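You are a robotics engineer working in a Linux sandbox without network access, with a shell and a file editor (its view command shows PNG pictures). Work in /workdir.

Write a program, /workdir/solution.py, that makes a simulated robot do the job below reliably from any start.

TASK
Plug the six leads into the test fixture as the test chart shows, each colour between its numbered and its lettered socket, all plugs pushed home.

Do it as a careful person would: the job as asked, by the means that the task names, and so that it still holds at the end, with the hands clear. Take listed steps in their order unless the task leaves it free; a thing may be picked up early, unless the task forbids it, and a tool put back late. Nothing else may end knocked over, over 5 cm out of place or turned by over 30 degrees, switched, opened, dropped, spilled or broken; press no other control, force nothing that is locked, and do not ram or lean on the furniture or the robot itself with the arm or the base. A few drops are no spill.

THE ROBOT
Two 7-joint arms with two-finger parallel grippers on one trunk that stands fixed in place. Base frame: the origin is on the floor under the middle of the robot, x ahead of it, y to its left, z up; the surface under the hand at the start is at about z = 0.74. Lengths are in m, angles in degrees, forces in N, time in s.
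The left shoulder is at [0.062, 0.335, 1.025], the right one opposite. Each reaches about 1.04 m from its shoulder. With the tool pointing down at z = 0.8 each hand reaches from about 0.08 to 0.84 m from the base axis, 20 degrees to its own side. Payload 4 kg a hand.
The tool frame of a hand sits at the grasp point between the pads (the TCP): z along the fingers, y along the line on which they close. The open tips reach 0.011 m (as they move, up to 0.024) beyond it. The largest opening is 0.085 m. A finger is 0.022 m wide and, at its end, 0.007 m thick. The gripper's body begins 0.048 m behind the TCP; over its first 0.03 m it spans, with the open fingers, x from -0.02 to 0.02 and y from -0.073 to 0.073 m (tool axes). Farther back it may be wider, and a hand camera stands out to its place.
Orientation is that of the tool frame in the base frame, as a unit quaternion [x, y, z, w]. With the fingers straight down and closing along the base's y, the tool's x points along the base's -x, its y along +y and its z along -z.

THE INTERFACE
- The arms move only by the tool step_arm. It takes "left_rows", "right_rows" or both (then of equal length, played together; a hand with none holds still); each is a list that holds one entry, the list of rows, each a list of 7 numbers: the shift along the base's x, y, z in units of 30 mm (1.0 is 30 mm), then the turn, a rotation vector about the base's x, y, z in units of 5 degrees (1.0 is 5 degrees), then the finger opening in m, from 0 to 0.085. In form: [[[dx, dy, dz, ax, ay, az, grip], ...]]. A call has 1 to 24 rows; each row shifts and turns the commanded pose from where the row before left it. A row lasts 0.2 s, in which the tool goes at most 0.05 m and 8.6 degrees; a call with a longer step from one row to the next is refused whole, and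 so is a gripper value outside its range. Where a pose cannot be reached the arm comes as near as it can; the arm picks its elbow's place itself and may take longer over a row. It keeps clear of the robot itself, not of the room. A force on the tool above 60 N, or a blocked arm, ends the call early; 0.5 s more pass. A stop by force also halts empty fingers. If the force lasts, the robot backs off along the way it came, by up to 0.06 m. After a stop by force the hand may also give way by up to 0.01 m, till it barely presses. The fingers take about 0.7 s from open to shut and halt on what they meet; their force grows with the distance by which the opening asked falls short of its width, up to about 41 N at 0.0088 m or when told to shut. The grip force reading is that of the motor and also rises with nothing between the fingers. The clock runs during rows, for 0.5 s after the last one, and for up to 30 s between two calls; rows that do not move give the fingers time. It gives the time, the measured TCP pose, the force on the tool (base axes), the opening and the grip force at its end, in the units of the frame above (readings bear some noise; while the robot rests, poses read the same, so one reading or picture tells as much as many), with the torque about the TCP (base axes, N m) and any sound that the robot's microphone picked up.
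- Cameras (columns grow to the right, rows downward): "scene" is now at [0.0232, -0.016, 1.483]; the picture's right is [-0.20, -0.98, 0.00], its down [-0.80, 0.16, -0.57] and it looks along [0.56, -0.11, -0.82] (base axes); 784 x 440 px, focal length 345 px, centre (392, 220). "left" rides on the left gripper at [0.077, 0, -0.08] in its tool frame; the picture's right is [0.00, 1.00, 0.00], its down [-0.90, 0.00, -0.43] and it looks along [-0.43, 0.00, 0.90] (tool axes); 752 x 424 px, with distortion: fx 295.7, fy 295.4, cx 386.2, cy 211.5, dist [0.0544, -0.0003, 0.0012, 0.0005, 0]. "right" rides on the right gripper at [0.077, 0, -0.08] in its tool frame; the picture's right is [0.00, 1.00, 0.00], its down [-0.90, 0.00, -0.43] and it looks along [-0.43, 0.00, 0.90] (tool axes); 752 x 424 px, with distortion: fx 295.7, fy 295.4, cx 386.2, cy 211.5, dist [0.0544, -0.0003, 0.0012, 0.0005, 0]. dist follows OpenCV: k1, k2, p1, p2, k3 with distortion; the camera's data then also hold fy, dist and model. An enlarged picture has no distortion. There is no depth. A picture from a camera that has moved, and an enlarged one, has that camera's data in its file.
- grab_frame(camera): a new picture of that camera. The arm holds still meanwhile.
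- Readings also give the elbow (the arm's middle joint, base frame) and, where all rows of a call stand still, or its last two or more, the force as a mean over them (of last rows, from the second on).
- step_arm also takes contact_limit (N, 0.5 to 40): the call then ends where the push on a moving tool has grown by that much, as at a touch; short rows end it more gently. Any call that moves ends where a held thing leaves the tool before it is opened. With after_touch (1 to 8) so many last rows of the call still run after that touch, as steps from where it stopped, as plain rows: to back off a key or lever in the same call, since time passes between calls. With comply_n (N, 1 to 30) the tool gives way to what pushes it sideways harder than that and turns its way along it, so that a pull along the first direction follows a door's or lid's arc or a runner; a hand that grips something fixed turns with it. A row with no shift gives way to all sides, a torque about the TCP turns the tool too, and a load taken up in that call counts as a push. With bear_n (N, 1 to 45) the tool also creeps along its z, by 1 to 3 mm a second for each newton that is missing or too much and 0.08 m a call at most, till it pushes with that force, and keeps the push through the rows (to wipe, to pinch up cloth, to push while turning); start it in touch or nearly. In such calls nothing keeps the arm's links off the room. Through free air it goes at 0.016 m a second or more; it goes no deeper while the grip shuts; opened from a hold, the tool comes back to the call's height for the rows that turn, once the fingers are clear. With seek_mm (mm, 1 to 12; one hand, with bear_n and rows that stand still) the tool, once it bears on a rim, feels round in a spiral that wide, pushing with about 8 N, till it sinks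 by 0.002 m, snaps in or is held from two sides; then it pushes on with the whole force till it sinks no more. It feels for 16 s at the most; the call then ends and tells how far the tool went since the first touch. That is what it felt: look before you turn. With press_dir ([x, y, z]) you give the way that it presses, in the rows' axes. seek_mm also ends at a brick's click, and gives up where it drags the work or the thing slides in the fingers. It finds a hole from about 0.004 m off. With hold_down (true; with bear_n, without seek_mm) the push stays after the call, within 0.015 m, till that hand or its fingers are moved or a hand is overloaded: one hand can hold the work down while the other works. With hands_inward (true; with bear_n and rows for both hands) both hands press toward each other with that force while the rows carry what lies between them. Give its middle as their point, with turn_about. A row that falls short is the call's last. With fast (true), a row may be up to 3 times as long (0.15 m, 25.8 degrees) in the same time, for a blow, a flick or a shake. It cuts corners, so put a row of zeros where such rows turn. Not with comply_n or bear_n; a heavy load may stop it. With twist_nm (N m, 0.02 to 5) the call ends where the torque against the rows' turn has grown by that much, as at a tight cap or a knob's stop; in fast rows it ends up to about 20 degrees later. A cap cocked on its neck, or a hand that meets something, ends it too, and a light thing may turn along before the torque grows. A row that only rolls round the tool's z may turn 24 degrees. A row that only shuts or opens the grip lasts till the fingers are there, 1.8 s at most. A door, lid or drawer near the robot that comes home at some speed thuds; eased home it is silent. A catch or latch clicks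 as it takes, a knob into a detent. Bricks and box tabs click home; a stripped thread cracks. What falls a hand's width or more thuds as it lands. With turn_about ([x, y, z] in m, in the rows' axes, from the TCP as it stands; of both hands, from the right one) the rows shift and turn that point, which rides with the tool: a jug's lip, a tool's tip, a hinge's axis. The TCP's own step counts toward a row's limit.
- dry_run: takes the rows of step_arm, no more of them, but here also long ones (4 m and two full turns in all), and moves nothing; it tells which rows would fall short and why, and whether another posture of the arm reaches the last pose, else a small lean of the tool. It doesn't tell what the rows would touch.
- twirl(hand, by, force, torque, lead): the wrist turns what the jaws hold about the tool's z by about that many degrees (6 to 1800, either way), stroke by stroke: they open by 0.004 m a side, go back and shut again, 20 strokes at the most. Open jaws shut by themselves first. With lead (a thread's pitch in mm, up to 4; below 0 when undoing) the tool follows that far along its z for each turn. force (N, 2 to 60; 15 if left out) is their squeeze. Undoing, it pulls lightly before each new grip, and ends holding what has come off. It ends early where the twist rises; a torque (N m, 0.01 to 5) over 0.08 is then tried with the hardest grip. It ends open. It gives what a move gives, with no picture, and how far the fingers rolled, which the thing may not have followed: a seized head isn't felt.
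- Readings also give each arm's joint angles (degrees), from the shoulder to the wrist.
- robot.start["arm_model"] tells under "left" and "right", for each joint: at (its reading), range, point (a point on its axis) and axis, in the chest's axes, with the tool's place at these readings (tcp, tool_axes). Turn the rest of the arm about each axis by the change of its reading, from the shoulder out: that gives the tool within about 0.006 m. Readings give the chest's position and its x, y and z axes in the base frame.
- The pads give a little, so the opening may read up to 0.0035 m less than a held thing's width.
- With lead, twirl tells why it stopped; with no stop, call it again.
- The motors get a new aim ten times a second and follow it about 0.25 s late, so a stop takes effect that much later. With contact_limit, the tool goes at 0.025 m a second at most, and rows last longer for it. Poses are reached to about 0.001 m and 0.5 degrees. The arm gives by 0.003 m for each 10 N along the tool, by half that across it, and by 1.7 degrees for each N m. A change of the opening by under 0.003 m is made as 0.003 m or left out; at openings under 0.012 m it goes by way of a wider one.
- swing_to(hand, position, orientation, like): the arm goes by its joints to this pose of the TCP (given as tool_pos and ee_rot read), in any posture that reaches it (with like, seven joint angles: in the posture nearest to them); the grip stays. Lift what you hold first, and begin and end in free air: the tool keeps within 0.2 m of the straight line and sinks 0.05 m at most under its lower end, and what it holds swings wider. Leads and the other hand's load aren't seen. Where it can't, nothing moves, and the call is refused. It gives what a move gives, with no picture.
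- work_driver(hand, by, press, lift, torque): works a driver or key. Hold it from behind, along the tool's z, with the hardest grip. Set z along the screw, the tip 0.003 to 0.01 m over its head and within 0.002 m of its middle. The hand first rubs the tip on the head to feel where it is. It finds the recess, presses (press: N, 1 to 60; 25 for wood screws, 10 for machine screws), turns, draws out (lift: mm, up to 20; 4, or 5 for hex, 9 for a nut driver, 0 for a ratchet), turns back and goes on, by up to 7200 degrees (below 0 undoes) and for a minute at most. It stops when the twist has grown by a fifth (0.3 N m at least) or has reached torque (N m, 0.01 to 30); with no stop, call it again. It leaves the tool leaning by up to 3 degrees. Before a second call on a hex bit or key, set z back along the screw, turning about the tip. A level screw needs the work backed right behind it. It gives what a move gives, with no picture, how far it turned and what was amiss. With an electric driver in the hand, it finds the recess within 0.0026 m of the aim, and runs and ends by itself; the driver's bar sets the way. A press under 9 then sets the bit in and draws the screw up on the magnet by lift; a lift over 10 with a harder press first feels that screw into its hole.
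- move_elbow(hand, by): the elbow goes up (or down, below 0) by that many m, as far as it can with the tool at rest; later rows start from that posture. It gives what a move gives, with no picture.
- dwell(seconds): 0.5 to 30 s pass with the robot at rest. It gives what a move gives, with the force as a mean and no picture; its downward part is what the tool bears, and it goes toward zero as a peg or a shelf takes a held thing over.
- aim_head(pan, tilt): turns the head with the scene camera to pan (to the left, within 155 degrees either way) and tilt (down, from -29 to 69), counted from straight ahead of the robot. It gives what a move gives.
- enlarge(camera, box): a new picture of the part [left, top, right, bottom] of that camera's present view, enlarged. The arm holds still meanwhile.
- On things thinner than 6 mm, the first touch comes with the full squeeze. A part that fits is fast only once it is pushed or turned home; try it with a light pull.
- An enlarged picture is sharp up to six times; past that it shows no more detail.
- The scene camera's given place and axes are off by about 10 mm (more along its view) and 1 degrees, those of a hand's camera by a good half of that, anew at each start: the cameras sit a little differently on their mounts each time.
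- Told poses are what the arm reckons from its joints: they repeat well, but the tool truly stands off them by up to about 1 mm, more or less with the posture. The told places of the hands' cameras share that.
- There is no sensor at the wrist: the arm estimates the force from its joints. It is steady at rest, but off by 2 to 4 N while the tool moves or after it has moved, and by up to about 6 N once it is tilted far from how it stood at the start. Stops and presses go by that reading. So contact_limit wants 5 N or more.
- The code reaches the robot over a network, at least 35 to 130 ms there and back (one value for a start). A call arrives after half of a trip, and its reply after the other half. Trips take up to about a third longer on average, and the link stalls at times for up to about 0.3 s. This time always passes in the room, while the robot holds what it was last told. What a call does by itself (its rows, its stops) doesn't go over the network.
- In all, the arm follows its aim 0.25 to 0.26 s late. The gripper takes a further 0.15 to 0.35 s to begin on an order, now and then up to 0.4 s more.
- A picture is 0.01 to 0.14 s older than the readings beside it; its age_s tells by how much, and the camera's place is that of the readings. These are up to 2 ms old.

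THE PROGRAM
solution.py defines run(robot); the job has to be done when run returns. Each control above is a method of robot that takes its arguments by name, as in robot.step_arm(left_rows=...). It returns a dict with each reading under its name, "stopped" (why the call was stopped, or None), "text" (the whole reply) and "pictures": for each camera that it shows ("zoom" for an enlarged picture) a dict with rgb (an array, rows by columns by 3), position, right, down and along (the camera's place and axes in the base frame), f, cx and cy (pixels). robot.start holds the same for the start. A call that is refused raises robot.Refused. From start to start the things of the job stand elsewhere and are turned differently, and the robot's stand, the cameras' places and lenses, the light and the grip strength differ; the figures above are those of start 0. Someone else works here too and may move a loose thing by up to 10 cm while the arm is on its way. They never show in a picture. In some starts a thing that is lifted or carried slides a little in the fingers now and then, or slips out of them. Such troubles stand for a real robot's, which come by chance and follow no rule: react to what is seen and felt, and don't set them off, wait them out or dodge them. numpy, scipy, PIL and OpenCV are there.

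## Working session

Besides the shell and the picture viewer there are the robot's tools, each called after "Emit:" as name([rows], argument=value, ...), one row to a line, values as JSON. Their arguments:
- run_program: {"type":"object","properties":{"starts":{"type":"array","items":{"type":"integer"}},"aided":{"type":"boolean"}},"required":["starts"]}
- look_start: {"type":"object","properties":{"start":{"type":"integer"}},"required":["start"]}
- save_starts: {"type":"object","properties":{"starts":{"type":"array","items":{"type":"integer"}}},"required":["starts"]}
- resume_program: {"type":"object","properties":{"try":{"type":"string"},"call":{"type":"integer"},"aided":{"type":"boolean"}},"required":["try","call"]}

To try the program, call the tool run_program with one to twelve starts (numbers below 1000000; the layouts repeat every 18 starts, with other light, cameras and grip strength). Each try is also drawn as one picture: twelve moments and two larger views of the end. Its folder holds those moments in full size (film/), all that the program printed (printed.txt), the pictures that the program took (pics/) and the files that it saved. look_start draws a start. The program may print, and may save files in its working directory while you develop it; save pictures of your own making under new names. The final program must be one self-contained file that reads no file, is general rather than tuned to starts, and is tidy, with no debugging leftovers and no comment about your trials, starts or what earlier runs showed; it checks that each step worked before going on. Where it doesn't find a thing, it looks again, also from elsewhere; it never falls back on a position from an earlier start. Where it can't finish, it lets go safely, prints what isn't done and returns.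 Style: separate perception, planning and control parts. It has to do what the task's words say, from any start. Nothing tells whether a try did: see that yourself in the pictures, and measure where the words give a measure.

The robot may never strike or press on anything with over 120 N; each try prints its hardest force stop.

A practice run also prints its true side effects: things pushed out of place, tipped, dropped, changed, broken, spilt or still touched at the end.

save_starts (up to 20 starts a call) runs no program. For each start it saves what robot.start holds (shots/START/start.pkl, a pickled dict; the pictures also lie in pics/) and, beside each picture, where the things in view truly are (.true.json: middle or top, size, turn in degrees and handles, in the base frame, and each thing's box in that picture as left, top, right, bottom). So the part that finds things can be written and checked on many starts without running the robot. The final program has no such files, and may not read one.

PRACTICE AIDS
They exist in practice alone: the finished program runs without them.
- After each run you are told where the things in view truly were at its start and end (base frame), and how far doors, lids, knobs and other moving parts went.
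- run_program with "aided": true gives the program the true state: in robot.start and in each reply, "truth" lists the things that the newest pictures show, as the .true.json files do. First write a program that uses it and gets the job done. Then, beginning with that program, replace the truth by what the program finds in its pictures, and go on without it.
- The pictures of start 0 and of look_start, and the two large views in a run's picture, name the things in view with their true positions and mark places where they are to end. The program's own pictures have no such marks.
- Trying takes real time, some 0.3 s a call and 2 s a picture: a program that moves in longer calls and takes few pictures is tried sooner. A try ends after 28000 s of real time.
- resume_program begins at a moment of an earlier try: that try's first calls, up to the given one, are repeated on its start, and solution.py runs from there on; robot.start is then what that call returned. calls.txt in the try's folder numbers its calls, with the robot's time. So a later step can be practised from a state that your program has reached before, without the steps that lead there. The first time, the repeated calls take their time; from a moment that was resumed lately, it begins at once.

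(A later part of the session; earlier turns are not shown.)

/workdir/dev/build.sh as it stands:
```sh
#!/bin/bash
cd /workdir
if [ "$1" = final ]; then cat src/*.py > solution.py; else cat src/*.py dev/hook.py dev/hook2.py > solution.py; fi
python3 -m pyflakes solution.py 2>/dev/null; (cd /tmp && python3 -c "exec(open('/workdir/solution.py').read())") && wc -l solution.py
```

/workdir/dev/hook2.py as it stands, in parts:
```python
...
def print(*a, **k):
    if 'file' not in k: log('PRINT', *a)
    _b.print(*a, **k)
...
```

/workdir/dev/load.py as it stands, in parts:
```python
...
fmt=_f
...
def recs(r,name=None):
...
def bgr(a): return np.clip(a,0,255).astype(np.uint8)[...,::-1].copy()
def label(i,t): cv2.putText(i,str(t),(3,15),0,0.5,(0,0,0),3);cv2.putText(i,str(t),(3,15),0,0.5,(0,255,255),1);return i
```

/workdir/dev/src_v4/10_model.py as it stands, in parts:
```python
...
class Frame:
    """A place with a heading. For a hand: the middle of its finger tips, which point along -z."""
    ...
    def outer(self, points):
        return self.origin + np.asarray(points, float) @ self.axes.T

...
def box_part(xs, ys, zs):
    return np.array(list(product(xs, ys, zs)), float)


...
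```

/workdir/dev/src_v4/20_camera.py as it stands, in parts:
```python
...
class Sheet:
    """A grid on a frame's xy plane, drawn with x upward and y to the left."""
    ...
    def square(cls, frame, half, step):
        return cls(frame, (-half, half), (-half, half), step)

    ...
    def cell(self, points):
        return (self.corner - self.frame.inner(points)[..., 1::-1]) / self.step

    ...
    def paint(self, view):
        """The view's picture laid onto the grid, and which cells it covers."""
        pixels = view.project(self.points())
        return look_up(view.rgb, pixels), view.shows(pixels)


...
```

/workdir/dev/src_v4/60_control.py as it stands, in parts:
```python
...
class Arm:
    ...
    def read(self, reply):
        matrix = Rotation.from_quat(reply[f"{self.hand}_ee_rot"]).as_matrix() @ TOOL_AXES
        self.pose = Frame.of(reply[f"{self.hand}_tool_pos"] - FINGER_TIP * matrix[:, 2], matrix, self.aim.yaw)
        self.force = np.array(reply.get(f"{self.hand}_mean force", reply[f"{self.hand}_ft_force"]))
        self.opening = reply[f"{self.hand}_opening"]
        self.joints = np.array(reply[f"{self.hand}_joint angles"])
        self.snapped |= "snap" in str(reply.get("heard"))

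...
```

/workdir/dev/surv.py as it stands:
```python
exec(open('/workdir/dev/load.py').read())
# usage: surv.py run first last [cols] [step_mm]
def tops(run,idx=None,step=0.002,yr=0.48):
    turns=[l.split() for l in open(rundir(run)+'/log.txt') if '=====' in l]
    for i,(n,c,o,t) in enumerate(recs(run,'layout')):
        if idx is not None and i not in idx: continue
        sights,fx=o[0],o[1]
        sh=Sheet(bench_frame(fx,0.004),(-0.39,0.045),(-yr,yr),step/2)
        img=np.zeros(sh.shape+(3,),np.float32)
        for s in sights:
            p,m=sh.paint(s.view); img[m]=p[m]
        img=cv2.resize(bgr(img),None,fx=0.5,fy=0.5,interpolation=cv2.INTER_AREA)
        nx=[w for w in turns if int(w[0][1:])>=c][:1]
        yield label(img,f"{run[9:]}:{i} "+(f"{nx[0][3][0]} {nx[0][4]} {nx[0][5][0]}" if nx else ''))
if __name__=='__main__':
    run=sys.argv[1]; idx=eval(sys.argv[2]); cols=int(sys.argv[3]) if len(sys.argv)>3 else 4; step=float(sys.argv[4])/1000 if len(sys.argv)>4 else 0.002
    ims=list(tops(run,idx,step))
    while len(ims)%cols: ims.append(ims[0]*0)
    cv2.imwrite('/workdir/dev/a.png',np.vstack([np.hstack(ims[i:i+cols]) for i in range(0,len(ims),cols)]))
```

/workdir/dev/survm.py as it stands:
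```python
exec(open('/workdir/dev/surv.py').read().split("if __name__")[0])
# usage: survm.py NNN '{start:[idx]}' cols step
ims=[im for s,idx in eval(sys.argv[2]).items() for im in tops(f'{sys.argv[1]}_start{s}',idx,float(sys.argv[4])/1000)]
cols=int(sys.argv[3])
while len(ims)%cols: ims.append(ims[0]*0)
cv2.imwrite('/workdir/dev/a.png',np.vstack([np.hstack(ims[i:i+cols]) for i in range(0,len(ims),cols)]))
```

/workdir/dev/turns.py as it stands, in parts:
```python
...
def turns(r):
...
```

View /workdir/dev/a.png

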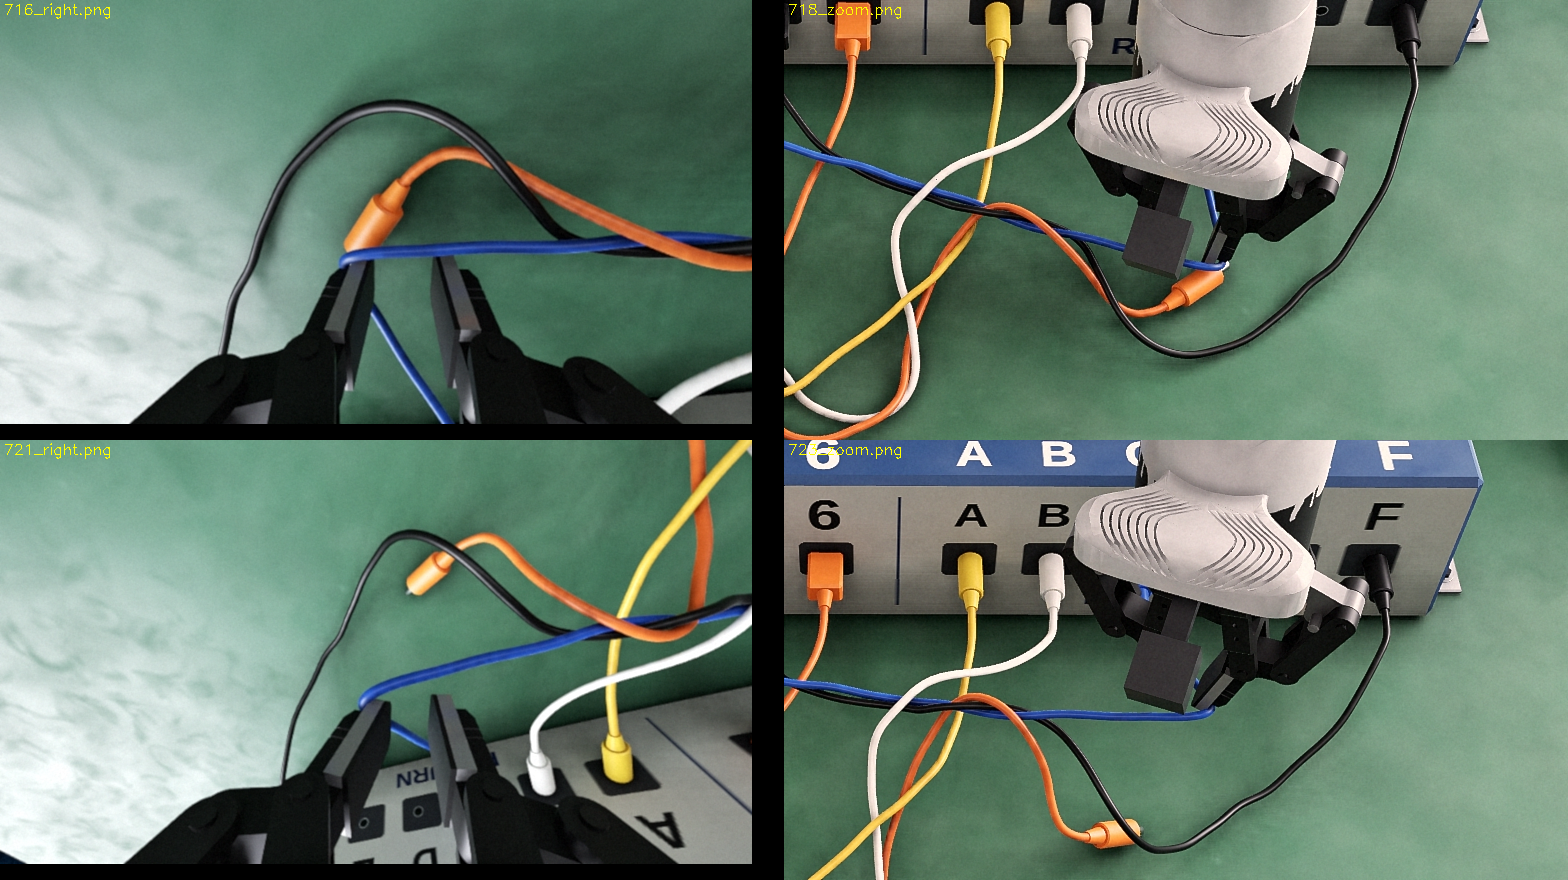

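```bash
cd /workdir/dev; ./build.sh; cat > ent.py <<'E'
import sys,re,glob,numpy as np,turns as TT
for run in sys.argv[1:]:
  for d in sorted(glob.glob(f'/workdir/runs/{run}_*')):
    r=d.split('/')[-1]
    for i,t in enumerate(TT.turns(r)):
        g=[l for l in t['lines'] if '] grasp' in l]
        if not g or '[0. 0. 0.]' in g[0]: continue
        yaw=float(re.search(r'yaw (\S+)',g[0]).group(1));e=np.array(re.search(r'entry \[(.*)\]',g[0]).group(1).split(),float)
        a=(np.degrees(np.arctan2(e[1],e[0]))-yaw+180)%360-180
        print('low ' if e[2]<5 else 'high',f'{abs(a):4.0f} {np.hypot(*e[:2]):3.0f}',re.search(r'snag \S+',g[0]).group(0),r[9:],i,t['n'],t['f'])
E
python3 ent.py 016 | sort; grep ORDER ../runs/016_start5/log.txt | head -11; grep ORDER ../runs/016_start1/log.txt | head -16
```

```text
2019 solution.py
high   23  12 snag 0 7 16 bT e!t1m
high   37  11 snag 0 7 23 bT e!t1m
high   51  12 snag 0 17 8 wB eR
high   55  12 snag 11 5 18 oB eR!iws
high   56  11 snag 0 7 22 bT e!t1m
high   67  12 snag 0 16 7 wB e+
high   69  36 snag 0 5 22 oB e!ihm<Ce>
high   83  24 snag 0 16 5 yT e+
high  103  12 snag 5 1 14 yB e!dos
high  105  12 snag 0 7 19 bT e!t1m
high  105  36 snag 0 11 5 yT e+
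high  113  12 snag 0 7 15 bT e!t2m
high  114  24 snag 0 5 8 bB e+
high  133  24 snag 0 7 5 yT e+
high  138  11 snag 0 7 13 bB e+
high  141  35 snag 0 15 6 oB eR
high  145  11 snag 0 14 3 wB e+
high  179  24 snag 0 5 12 wB e+
low     0  24 snag 8 1 8 yB eR!iwt
low     0  34 snag 1 11 1 kB e+
low     0  44 snag 7 1 9 yB e!ihm
low     0  44 snag 8 9 6 kB e+
low     1  24 snag 4 5 23 bB e-R!fts
low     1  24 snag 9 1 7 yB e!ihm
low     1  34 snag 1 15 4 kT e+
low     1  44 snag 12 5 21 oB eR!iws
low     1  44 snag 9 9 5 kB e!ihm
low   179  24 snag 5 6 10 kT e+
low   179  24 snag 7 1 5 kT e!ihm
low   179  34 snag 10 7 6 kT e!ihm
low   179  34 snag 4 3 8 kT e+
low   179  44 snag 13 5 10 oB e!ihm
low   179  44 snag 14 7 7 kT e+
low   179  44 snag 18 3 14 bT e+
low   180  24 snag 9 1 6 kT e!ihm
low   180  44 snag 11 5 17 oB e!ihm
low   180  44 snag 14 3 13 bT e!ihm
low   180  44 snag 17 5 11 oB e!ihm
low   180  44 snag 23 5 15 oB e!ihm
[64 69s] __init__ ORDER wT oT yT yB kT kB oB bB wB rT bT rB 15.2
[104 146s] __init__ ORDER oT yT yB kT kB oB bB wB rT bT rB 15.5
[145 220s] __init__ ORDER yT yB kT kB bB oB wB rT bT rB 13.7
[179 296s] __init__ ORDER yB kT kB oB bB wB rT bT rB 11.1
[216 367s] __init__ ORDER kB oB kT bB wB rT bT rB 13.1
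[252 437s] __init__ ORDER oB kT bB wB rT bT rB 13.1
[282 496s] __init__ ORDER kT oB bB wB rT bT rB 11.4
[322 581s] __init__ ORDER oB bB wB rT bT rB 7.6
[352 641s] __init__ ORDER bB bT oB wB rT rB 8.8
[388 710s] __init__ ORDER bT oB wB rT rB 7.4
[424 784s] __init__ ORDER oB wB rT rB 8.0
[64 69s] __init__ ORDER kB wT oB oT yT yB wB kT bB bT rT rB 14.7
[97 143s] __init__ ORDER wT oT kB yT yB kT wB bB bT rT rB 14.3
[133 212s] __init__ ORDER kB wT yT yB wB kT bB bT rT rB 13.7
[172 276s] __init__ ORDER wT yT yB kT wB bB bT rT rB 16.0
[206 332s] __init__ ORDER yT yB wB kT bB bT rT rB 12.9
[240 405s] __init__ ORDER kT yB wB bB bT rT rB 9.6
[261 443s] __init__ ORDER kT yB wB bB bT rT rB 9.7
[282 485s] __init__ ORDER yB kT wB bB bT rT rB 9.6
[303 526s] __init__ ORDER yB wB kT bB bT rT rB 10.9
[336 587s] __init__ ORDER yB kT wB bB bT rT rB 8.4
[357 629s] __init__ ORDER yB kT wB bB bT rT rB 8.7
[387 694s] __init__ ORDER yB bB kT wB bT rT rB 7.4
[421 759s] __init__ ORDER yB kT wB bT rT rB 7.4
[451 824s] __init__ ORDER rT yB kT rB wB bT 6.8
[486 892s] __init__ ORDER yB kT rB wB bT 8.5
[508 936s] __init__ ORDER yB kT rB wB bT 8.4
```

```bash
cd /workdir/dev; python3 gv.py 016 '{1:[5,6,7,8,9,14],3:[13],7:[6],9:[5],6:[6]}'; python3 turns.py 016_start6 '[6]' 200;  python3 turns.py 016_start11 '[12,14]' 420; python3 turns.py 016_start16 '[11,12,14]' 200
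```

```text
[288 519s] ===== plain white barrel (560.3 67.4 746.5 | 7.5 0.0 0.0) q0.93
[297 540s] measure_plug white barrel (559.6 68.8 746.3 | 9.9 -0.0 -0.0) q0.94 (2.0s)
[297 540s] inspect right
[297 540s] way_out [-15.   0.   5.] stay=False
[301 547s] grasp (-5.0 -0.0 -3.2 | 0.0 12.0 0.0) open 23 yaw 10 snag 0 entry [0. 0. 0.]
[302 547s] fit_plug 1 white barrel (557.3 68.3 748.1 | 10.0 -0.0 0.0) q0.99 moved (-2.4 -0.2 1.8 | 0.1 -0.0 0.0) TRUE d[-3.7  0.3  1.1] yaw 10 tilt 90 (0.3s)
[304 551s] took (4.9 0.0 2.1 | 0.0 -12.0 0.0) 12.7
[308 562s]    step_arm heard: thud | stopped in row 5 (right hand): the held thing left the tool
[311 565s] PRINT white barrel plug: it slipped in the fingers
[317 571s] __init__ blat(-121,-148,15,q0.7) blub(-128,-305,-15,q0.8) blut(-109,-248,-15,q0.9) redb(-81,268,-8,q0.9) redt(-75,327,-8,q0.9) whib(-86,13,-30,q0.9)
[494 913s] ===== plain red two-pin (612.3 247.6 746.8 | 7.5 0.0 0.0) q0.97
[503 926s] measure_plug red two-pin (612.5 246.5 746.8 | 6.3 0.0 -0.0) q0.97 (3.5s)
[503 926s] inspect left
[503 926s] way_out [-15.   0.   5.] stay=False
[507 934s] grasp (-5.0 -0.0 -3.2 | 0.0 12.0 -0.0) open 29 yaw 6 snag 0 entry [0. 0. 0.]
[508 934s] fit_plug 1 red two-pin (611.7 246.2 746.7 | 6.2 0.0 -0.0) q1.00 moved (-0.8 -0.2 -0.2 | -0.1 0.0 -0.0) TRUE d[-3.3  0.2  0.7] yaw 6 tilt 90 (0.1s)
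[510 937s] took (5.7 0.0 2.3 | 0.0 -12.0 0.0) 18.8
[514 945s]    step_arm heard: thud | stopped in row 3 (left hand): the held thing left the tool
[517 949s] PRINT red two-pin plug: it slipped in the fingers
[523 956s] __init__ redb(-293,59,-75,q0.9) redt(-85,299,0,q1.0)
[565 1023s] ===== plain red barrel (382.0 -54.2 746.8 | -82.5 0.0 0.0) q0.94
[574 1037s] measure_plug red barrel (383.8 -51.6 746.7 | -83.9 0.0 -0.0) q0.96 (2.9s)
[574 1037s] inspect right
[574 1037s] way_out [ 0. 15.  5.] stay=False
[578 1046s] grasp (-5.0 -0.0 -3.2 | 0.0 12.0 -0.0) open 23 yaw -84 snag 0 entry [0. 0. 0.]
[579 1046s] fit_plug 1 red barrel (383.4 -49.6 748.4 | -84.1 -0.0 0.0) q0.99 moved (-2.1 -0.2 1.7 | -0.2 -0.0 0.0) TRUE d[0.4 4.4 1.4] yaw -84 tilt 90 (0.1s)
[581 1050s] took (5.5 0.0 1.6 | 0.0 -12.2 0.0) 13.2
[586 1069s] fit_plug 1 red barrel (535.1 -328.5 829.0 | -0.5 -11.6 0.4) q0.89 moved (-0.5 1.2 1.4 | -0.4 0.7 0.1) TRUE d[-2.9  1.5  2. ] yaw 0 tilt 78 (0.1s)
[592 1097s]    step_arm the right tool went since the first touch: [0.0013, -0.0012, -0.0022]
[616 1121s] plug_in -15.9,0.3,0.1/-1N -7.4,0.6,0.1/11N -6.5,0.4,0.0/15N -6.5,0.4,-0.3/-0N -6.5,0.3,-0.3/-0N -4.9,0.7,-2.0/8N -4.7,0.8,-3.7/17N -4.3,1.0,-4.4/19N -4.2,0.7,-4.7/6N -4.2,0.7,-4.6/18N -4.1,0.6,-5.0/22N -3.8,0.6,-5.3/24N -3.4,0.8,-5.6/3N -3.4,0.7,-5.5/17N -3.4,0.7,-5.4/23N -3.6,0.6,-5.4/24N -3.4,0.6,-5.8/3N -3.5,0.7,-5.7/17N -3.5,0.6,-5.6/22N -3.4,0.6,-5.6/24N -3.0,0.7,-6.0/2N -3.1,0.7,-5.9/15N -3.0,0.8,-5
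[621 1126s] press grasp (-46.5 -220.0 -5.9 | 0.0 5.0 0.0)
[624 1131s] press_home -6.2,-0.3,0.1/-1N -6.4,-0.4,2.1/1N -6.3,-0.4,1.2/-0N
[624 1131s] PRINT red barrel plug: the fingers shut to 0.0 mm
[628 1138s] SOCKET E proud
[634 1145s] press grasp (-46.5 -220.0 -5.9 | 0.0 5.0 0.0)
[661 1173s]    step_arm heard: snap
[663 1175s] press_home -6.4,0.9,-0.6/-1N -6.4,0.9,-0.5/-1N -6.4,0.7,-1.5/12N -6.3,0.5,-3.1/19N -6.8,-0.3,2.0/3N -6.8,-0.1,0.6/14N -6.3,-0.3,-0.1/18N -6.1,-0.3,-0.7/25N -5.8,-0.5,-1.7/29N -5.7,-0.4,-1.7/29N -5.8,-0.4,-1.8/29N -5.7,-0.4,-1.8/30N -5.7,-0.4,-1.9/29N -5.9,-0.4,-1.7/30N -5.9,0.2,3.1/-2N -6.0,0.2,1.6/9N -5.9,0.3,0.4/16N -5.9,0.5,-0.5/23N -5.4,0.4,-1.3/28N -5.4,0.3,-1.7/28N -5.3,0.4,-1.7/28N -5.4,0.4,-1.6/28
[670 1182s] PRINT All twelve plugs are home.
[670 1182s] real 2262
[447 842s] ===== aside red barrel (573.8 413.4 746.6 | 60.0 0.0 0.0) q0.95
[456 856s] measure_plug red barrel (576.2 412.9 746.9 | 60.9 0.0 0.0) q0.95 (3.0s)
[456 856s] inspect left
[456 856s] way_out [-32. -32.   5.] stay=True
[460 865s] grasp (-121.6 -6.6 -6.3 | -0.1 -0.0 0.0) open 18 yaw 61 snag 0 entry [0. 0. 0.]
[462 868s] took (120.5 0.0 2.9 | 0.0 -0.1 0.0) 2.7
[463 870s]    step_arm stopped in row 3 (left hand): the force on the tool changed by as much as was asked; the commanded pose now lies on the row's line, as far along as the tool got
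[464 873s] resting_pose (214.9 78.8 743.5 | 0.1 0.1 -0.0)
[465 875s]    step_arm stopped in row 1 (left hand): the force on the tool changed by as much as was asked; the commanded pose now lies on the row's line, as far along as the tool got
[468 880s] PRINT red barrel plug: the left hand did not get where it was sent
[474 885s] __init__ redb(-51,323,60,q0.9) redt(-90,364,60,q1.0)
[474 885s] ===== aside red barrel (573.8 412.4 746.6 | 60.0 0.0 0.0) q0.92
[483 900s] measure_plug red barrel (575.5 412.1 746.9 | 62.9 -0.0 0.0) q0.95 (3.6s)
[483 900s] inspect left
[483 900s] way_out [-32. -32.   5.] stay=True
[487 908s] grasp (-131.8 -5.8 -6.3 | -1.9 -0.0 0.0) open 18 yaw 61 snag 0 entry [0. 0. 0.]
[490 914s] PRINT red barrel plug: the fingers shut to 0.4 mm
[496 919s] __init__ redb(-52,324,68,q0.9) redt(-90,363,60,q0.9)
[531 982s] ===== plain red barrel (569.8 407.4 746.6 | 60.0 0.0 0.0) q0.95
[540 994s] measure_plug red barrel (572.4 406.7 746.9 | 59.8 0.0 0.0) q0.95 (2.2s)
[540 994s] inspect left
[540 994s] way_out [-32. -13.   5.] stay=True
[544 1003s] grasp (-54.2 0.0 -3.4 | -0.0 15.0 -0.0) open 18 yaw 60 snag 2 entry [0. 0. 0.]
[546 1006s] took (52.5 0.0 -11.3 | 0.0 -15.2 0.0) 2.7
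[555 1017s] __init__ redb(-81,303,60,q0.9)
```

View /workdir/dev/b.png

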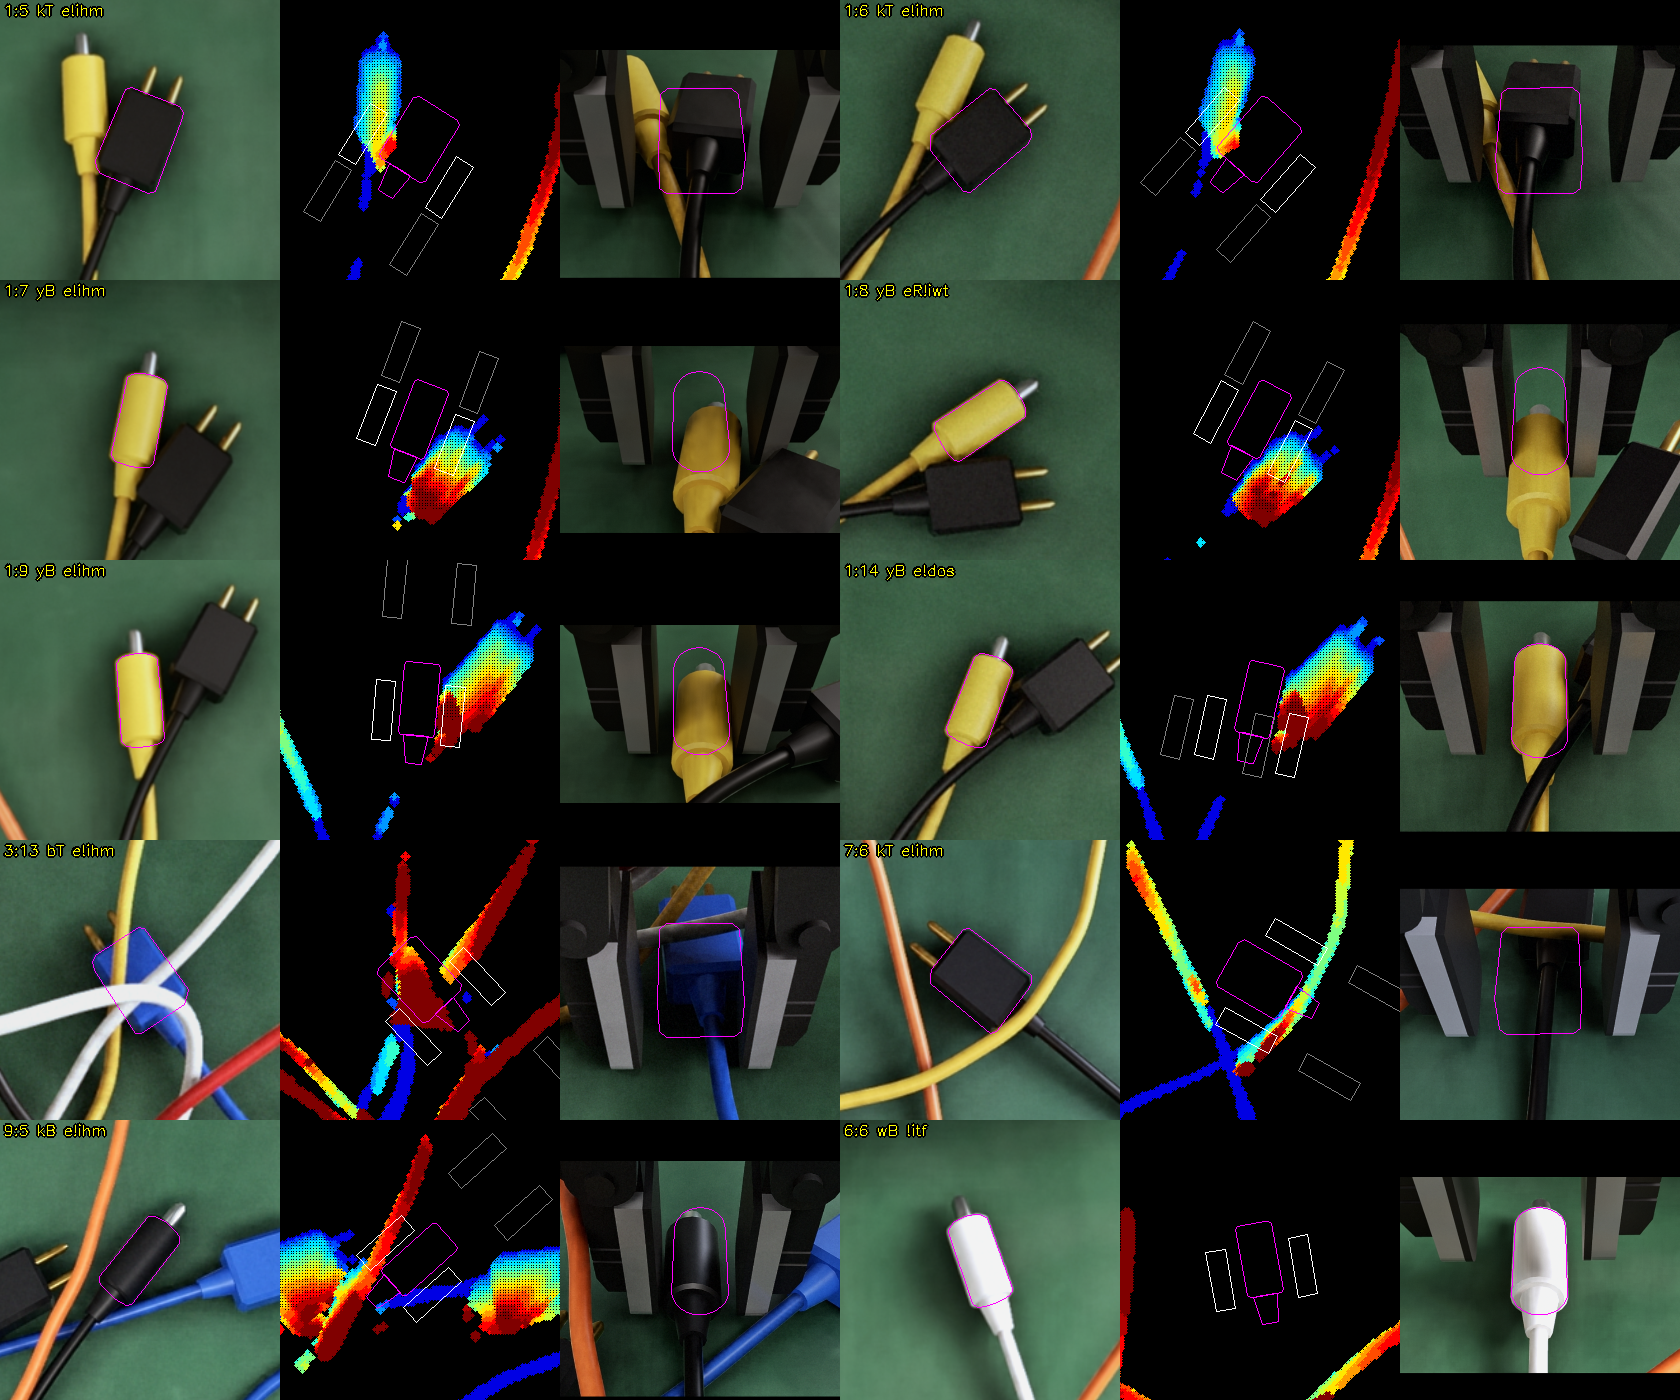

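```bash
cd /workdir/dev
cat > ins2.py <<'E'
import sys,re,glob,numpy as np,turns as TT
rows=[]
for run in sys.argv[1:]:
  for d in sorted(glob.glob(f'/workdir/runs/{run}_*')):
    r=d.split('/')[-1]
    for i,t in enumerate(TT.turns(r)):
        l=[l for l in t['lines'] if '] plug_in' in l and 'raised' not in l]
        if not l: continue
        tr=np.array([[float(x) for x in m] for m in re.findall(r'(-?[\d.]+),(-?[\d.]+),(-?[\d.]+)/(-?\d+)N',l[0])])
        h=[l.split()[-1][0] for l in t['lines'] if '] inspect' in l][-1]
        g=[l for l in t['lines'] if '] grasp' in l][0]
        k=next((j for j in range(len(tr)) if tr[j,3]>=14),len(tr)-1)
        rows.append((t['n'][1],tr[k,0],tr[k,3],len(tr),any('first touch' in x for x in t['lines']),r[:3]+'_'+r[9:],i,t['n'],t['f'],h,re.search(r'grasp (\(.*?\))',g).group(1),re.search(r'yaw \S+',g).group(0),tr))
for kind in 'BT':
    R=[r for r in rows if r[0]==kind];print(kind,len(R),'depth pct',np.percentile([r[1] for r in R],[0,5,25,50,75,95,100]),'steps pct',np.percentile([r[3] for r in R],[0,25,50,75,90,95,100]))
    for r in sorted(R,key=lambda r:r[1]):
        if r[3]>16 or r[4] or r[1]<(-5.5 if kind=='B' else -6.5): print(*r[1:-1],'zmin',r[-1][:,2].min())
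E
python3 ins2.py 016; python3 gv.py 016 '{16:[11,12],5:[23,19]}'
```

```text
B 75 depth pct [-8.9  -6.62 -5.   -3.8  -0.7   1.36  3.4 ] steps pct [ 5.   7.   8.  11.5 14.  15.6 30. ]
-8.9 18.0 5 True 016_5 23 bB e-R!fts r (-5.0 0.0 -3.2 | 0.0 12.0 -0.0) yaw -18 zmin -0.5
-7.5 14.0 17 True 016_6 1 kB + r (-5.0 0.0 -3.2 | 0.0 12.0 0.0) yaw 18 zmin -0.6
-7.4 15.0 7 False 016_16 7 wB e+ l (-5.0 0.0 -3.2 | 0.0 12.0 0.0) yaw 23 zmin -0.2
-6.9 15.0 29 True 016_5 19 rB -P-P-R!nsh r (-5.0 0.0 -3.2 | 0.0 12.0 -0.0) yaw -115 zmin -3.7
-6.5 15.0 30 True 016_11 14 rB -P-!t0m<Ep>P+ r (-5.0 -0.0 -3.2 | 0.0 12.0 -0.0) yaw -84 zmin -6.8
-6.2 15.0 11 False 016_14 3 wB e+ l (-5.0 0.0 -3.2 | 0.0 12.0 0.0) yaw 10 zmin -1.2
-5.7 15.0 9 False 016_16 0 yB + l (-5.0 0.0 -3.2 | 0.0 12.0 0.0) yaw 23 zmin -0.1
-5.7 15.0 14 False 016_5 20 rB + r (-5.0 -0.0 -3.2 | 0.0 12.0 -0.0) yaw -88 zmin -1.0
-5.6 15.0 7 False 016_1 18 rB + r (-5.0 0.0 -3.2 | 0.0 12.0 0.0) yaw -95 zmin -0.0
-5.4 15.0 18 False 016_11 3 oB + r (-5.0 -0.0 -3.2 | 0.0 12.0 -0.0) yaw -6 zmin -2.7
T 71 depth pct [-9.   -7.7  -5.8  -5.2  -4.45 -0.1   1.4 ] steps pct [ 7.   8.   9.  13.  14.  15.5 39. ]
-9.0 15.0 13 True 016_9 11 bT + l (-9.0 0.0 -3.2 | 0.0 12.0 -0.0) yaw 41 zmin -0.5
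-8.5 14.0 13 True 016_5 6 kT + l (-5.0 0.0 0.3 | 0.0 12.0 -0.0) yaw 81 zmin -0.6
-8.5 14.0 16 True 016_6 14 bT + l (-5.0 -0.0 -3.2 | -0.0 12.0 0.0) yaw 87 zmin -0.7
-7.8 14.0 18 True 016_4 13 bT + l (-5.0 0.0 -3.2 | 0.0 12.0 0.0) yaw 77 zmin -0.8
-7.6 14.0 13 False 016_14 13 bT + l (-5.0 0.0 -3.2 | 0.0 12.0 0.0) yaw 140 zmin -0.4
-7.2 15.0 8 False 016_3 0 oT + l (-5.0 -0.0 -3.2 | 0.0 12.0 0.0) yaw -23 zmin -0.3
-6.7 15.0 12 False 016_7 3 oT + l (-4.0 0.0 -1.9 | 0.0 19.0 0.0) yaw 25 zmin -0.8
-6.6 14.0 14 False 016_4 2 oT + l (-5.0 -0.0 -3.2 | 0.0 12.0 -0.0) yaw 26 zmin -0.5
-6.0 15.0 39 False 016_14 5 kT + r (-5.0 0.0 -3.2 | 0.0 12.0 0.0) yaw 17 zmin -1.1
-5.8 16.0 18 False 016_17 4 kT + r (-5.0 -0.0 -3.2 | 0.0 12.0 -0.0) yaw 18 zmin -0.8
```

View /workdir/dev/b.png

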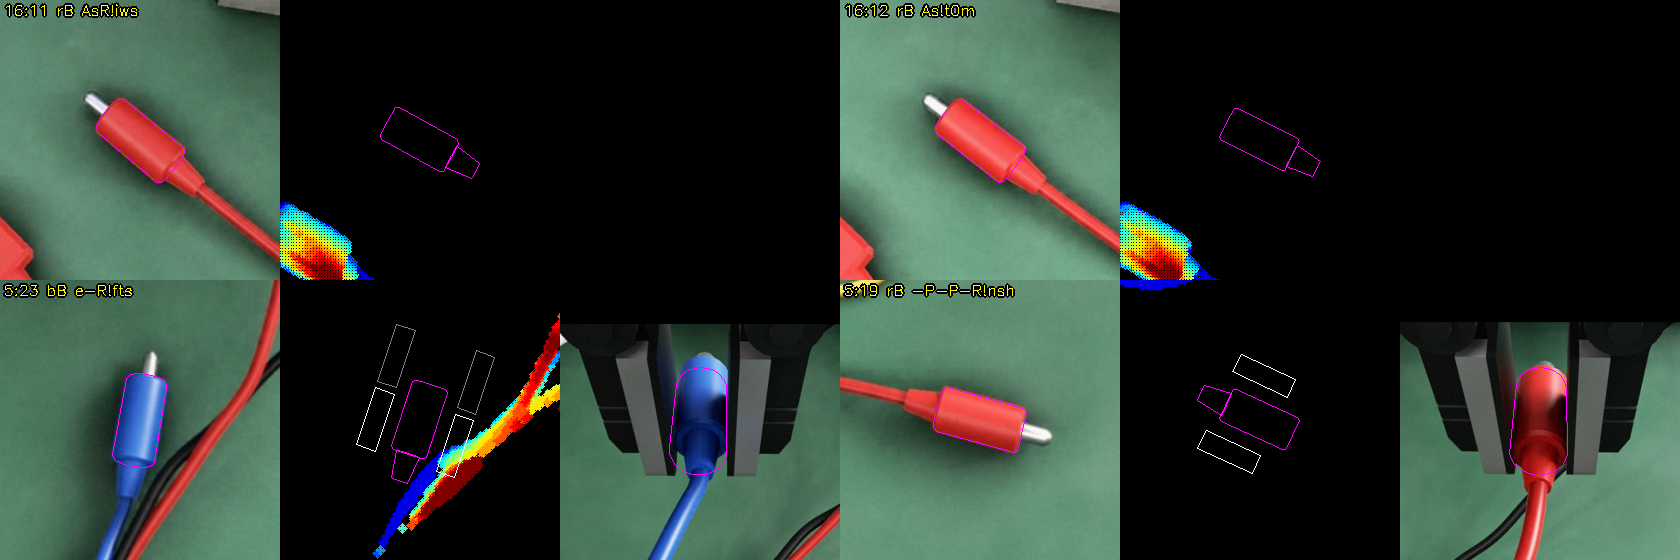

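```bash
cd /workdir/dev; for x in "6 1" "9 11" "5 6" "6 14" "4 13" "14 5"; do set -- $x; python3 turns.py 016_start$1 "[$2]" 520 | grep -E "first touch|plug_in|fit_plug 1.*8[23][0-9]\.[0-9] \|"; done; python3 survm.py 016 '{16:[11,12,13,14,15]}' 3 1.6; ls ../runs/016_start16/film
```

```text
[120 195s] fit_plug 1 black barrel (484.0 -324.5 826.8 | -0.3 -12.7 0.0) q0.17 moved (-0.8 0.7 -0.3 | -0.3 -0.9 0.1) TRUE d[-2.   0.5 -0.2] yaw 0 tilt 76 (0.3s)
[127 219s]    step_arm the right tool went since the first touch: [0.0049, 0.0007, 0.0033] | stopped in row 6 (right hand): it sank and bears again, or is held from two sides
[137 230s] plug_in -15.5,-0.8,-0.4/-1N -7.6,-0.0,-0.6/12N -7.5,-0.0,-0.5/14N -7.6,0.0,-0.4/18N -7.6,0.3,-0.6/0N -7.6,0.3,-0.6/0N -4.2,0.7,2.4/7N -4.2,0.8,2.7/10N -4.2,0.7,2.9/18N -4.2,0.7,2.8/20N -3.4,0.4,-0.5/-5N -3.4,0.4,-0.2/9N -3.4,0.2,0.1/16N 0.7,0.3,-0.0/14N*snap 0.7,0.2,-0.3/-1N 0.7,0.2,-0.2/-1N 0.8,0.2,-0.2/-1N
[442 854s] fit_plug 1 blue two-pin (486.8 312.2 826.5 | 0.5 -14.0 -0.0) q0.87 moved (-3.4 1.6 -0.6 | 0.4 -2.3 -0.1) (0.2s)
[448 872s]    step_arm the left tool went since the first touch: [0.0055, 0.0009, 0.0021] | stopped in row 6 (left hand): it sank and bears again, or is held from two sides
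[455 879s] plug_in -17.3,-0.4,-0.4/-0N -9.0,-0.2,-0.2/15N -9.1,-0.1,-0.2/16N -8.9,-0.4,-0.5/3N -8.9,-0.4,-0.5/3N -4.5,0.2,1.6/9N -4.5,0.2,2.0/14N -3.7,0.3,1.9/18N -3.0,0.5,1.9/22N 1.1,0.7,1.5/18N*snap 1.1,0.5,1.0/0N 1.0,0.3,0.9/-0N 1.1,0.3,1.0/-1N
[303 539s] fit_plug 1 black two-pin (536.3 75.4 822.8 | 0.2 -12.5 -0.1) q0.56 moved (1.1 -0.1 -0.7 | -0.1 -0.7 0.0) TRUE d[-1.7  1.4 -0.2] yaw 1 tilt 78 (0.2s)
[309 567s]    step_arm the left tool went since the first touch: [0.0054, -0.0018, 0.0025]
[316 574s] plug_in -17.4,-0.6,-0.6/-1N -8.6,-0.5,-0.2/11N -8.5,-0.4,0.0/14N -8.6,-0.5,-0.5/0N -8.6,-0.6,-0.4/0N -4.4,-1.3,2.2/9N -4.4,-1.4,2.3/23N -4.1,-1.0,-0.1/9N -3.3,-1.1,0.5/20N 0.4,-1.0,0.4/20N*snap 0.5,-1.0,0.2/9N 0.5,-1.0,0.2/9N 0.5,-1.0,0.3/1N
[579 1073s] fit_plug 1 blue two-pin (486.7 157.5 826.8 | 0.0 -10.3 -0.4) q0.84 moved (1.6 -2.1 0.2 | -0.0 1.6 0.0) (0.1s)
[585 1099s]    step_arm the left tool went since the first touch: [0.0033, 0.0002, 0.0039] | stopped in row 6 (left hand): it sank and bears again, or is held from two sides
[595 1110s] plug_in -17.9,-1.1,0.0/-2N -8.8,0.2,-0.4/12N -8.5,0.1,-0.4/14N -8.4,0.3,-0.7/1N -8.4,0.2,-0.7/1N -7.7,0.5,2.8/8N -7.6,0.5,3.1/15N -7.8,0.6,3.3/21N -7.9,0.5,3.2/23N -7.5,0.2,-0.3/-1N -7.6,0.2,0.0/10N -7.4,0.2,0.2/17N -3.0,0.3,0.3/19N*snap -3.1,0.2,-0.1/1N -3.1,0.3,-0.1/1N -3.0,0.2,0.0/1N
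[543 975s] fit_plug 1 blue two-pin (487.5 256.6 827.6 | 0.9 -14.9 -0.2) q0.87 moved (1.3 -1.9 1.4 | 0.5 -2.8 -0.1) (0.1s)
[550 1002s]    step_arm the left tool went since the first touch: [0.0024, 0.0013, 0.0029] | stopped in row 6 (left hand): it sank and bears again, or is held from two sides
[561 1014s] plug_in -17.5,-0.3,-0.8/-0N -8.2,-0.6,0.3/12N -7.8,-0.6,0.4/14N -7.5,-0.2,0.5/16N -7.3,-0.3,0.2/2N -7.3,-0.3,0.2/2N -7.6,0.6,2.5/8N -7.7,0.5,2.7/13N -7.6,0.6,2.7/20N -7.7,0.8,2.8/24N -7.2,-0.1,-0.7/-2N -7.2,-0.0,-0.4/11N -7.1,0.1,-0.2/17N -6.4,0.1,0.1/24N -2.1,0.1,-0.1/23N*snap -2.1,0.0,-0.5/-2N -2.1,0.0,-0.5/-2N -2.1,-0.0,-0.4/-1N
[279 500s] fit_plug 1 black two-pin (535.5 72.9 825.5 | 0.3 -10.6 -0.2) q0.46 moved (0.0 -0.5 -1.3 | 0.1 1.4 -0.0) TRUE d[-2.5 -1.1 -0.5] yaw 0 tilt 81 (0.3s)
[318 545s] plug_in -17.8,-1.4,-0.4/0N -8.4,-0.5,-0.5/12N -7.0,-0.5,-0.4/13N -6.0,-0.3,-0.3/15N -5.9,-0.3,-0.3/16N -4.9,-0.0,-0.1/24N -4.8,0.0,-0.0/26N -4.8,-0.3,-0.7/2N -4.8,-0.4,-0.5/13N -4.9,-0.3,-0.4/20N -4.7,-0.4,-0.1/27N -4.5,-0.4,-0.1/30N -4.3,-0.4,-0.1/31N -4.2,-0.5,-1.1/1N -4.3,-0.4,-0.9/12N -4.3,-0.4,-0.7/18N -4.3,-0.1,-0.2/26N -4.1,-0.2,-0.0/29N -4.1,-0.2,0.0/30N -4.0,-0.2,0.1/30N -3.7,-0.2,-0.6/-1N -3.8,-0.2,-0.4/12N -3.7,-0.2,-0.2/19N -3.7,-0.1,-0.4/26N -3.7,-0.2,-0.3/29N -3.7,-0.2,-0.1/30N -3.7,-0.3,-0
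00_0s.png
01_40s.png
02_62s.png
03_116s.png
04_148s.png
05_254s.png
06_327s.png
07_468s.png
08_598s.png
09_830s.png
10_979s.png
11_1089s.png
```

View /workdir/dev/a.png

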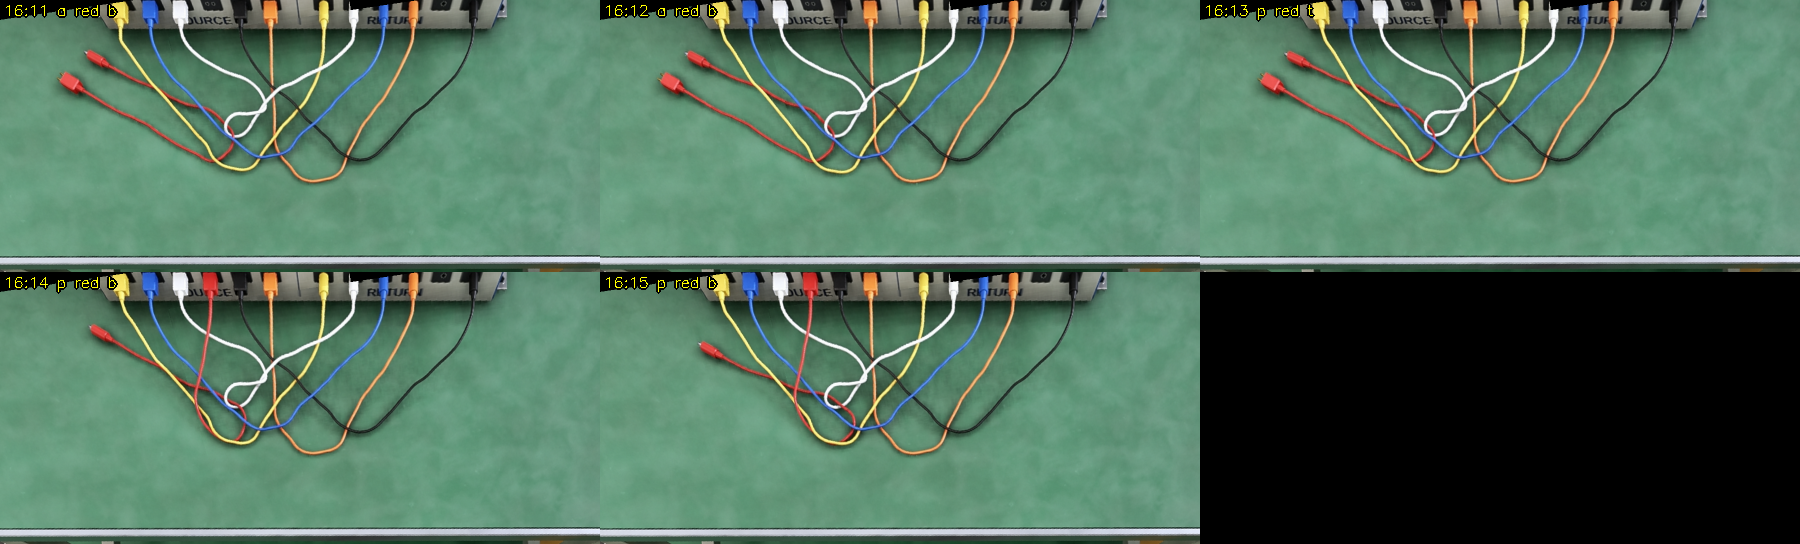

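```bash
cd /workdir/dev
cat > /tmp/t.py <<'E'
exec(open('/workdir/dev/load.py').read())
import turns as TT
rows=[]
run='016_start16';T=TT.turns(run);R=list(recs(run,'find_clutter,grasp'))
for i in (11,12,14):
    (S,p,bz),_,cl=[r for r in R if r[0]=='find_clutter' and r[1]>T[i]['call']][0][2]
    g=[r for r in R if r[0]=='grasp' and r[1]>T[i]['call']][0][2][1]
    print(fmt(g.pose),bz,[round((f.origin[2]-bz)*1000,1) for f in cl.cord])
    sh=Sheet.square(Frame(np.array([0.52,0.31,bz+0.002])),0.05,0.1/449);im=bgr(sh.paint(S[0].view)[0])
    for k in (-1,1): cv2.polylines(im,[cv2.convexHull(np.int32(sh.cell(g.pose.outer(box_part((-.011,.011),(k*g.opening/2,k*(g.opening/2+.007)),(0,))))))],True,(255,255,255),1)
    rows.append(label(im,i))
cv2.imwrite('/workdir/dev/b.png',np.hstack(rows))
E
python3 /tmp/t.py; sed -n '458,470p' ../runs/016_start16/calls.txt
```

```text
(522.8 303.4 740.6 | 60.8 0.0 0.0) 0.740414444973684 [np.float64(6.5), np.float64(5.3), np.float64(2.9), np.float64(2.0), np.float64(2.0), np.float64(2.0), np.float64(2.0), np.float64(2.0), np.float64(2.0), np.float64(2.0), np.float64(2.0)]
(520.6 292.1 740.6 | 61.1 0.0 0.0) 0.740414444973684 [np.float64(6.5), np.float64(5.3), np.float64(4.2), np.float64(3.0), np.float64(2.0), np.float64(2.0), np.float64(2.0), np.float64(2.0), np.float64(2.0), np.float64(2.0), np.float64(2.0)]
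(545.1 359.9 743.5 | 59.8 15.0 0.0) 0.740414444973684 [np.float64(6.5), np.float64(5.2), np.float64(3.9), np.float64(2.0), np.float64(2.0), np.float64(2.0), np.float64(2.0), np.float64(2.0), np.float64(2.0), np.float64(2.0)]
458 860.7 s dry_run
459 863.1 s step_arm
460 864.9 s step_arm
461 866.5 s step_arm
462 867.9 s step_arm
463 869.8 s step_arm
464 873.3 s step_arm
465 874.8 s step_arm
466 876.0 s step_arm
467 877.4 s step_arm
468 879.8 s step_arm
469 881.5 s step_arm
470 883.7 s step_arm
```

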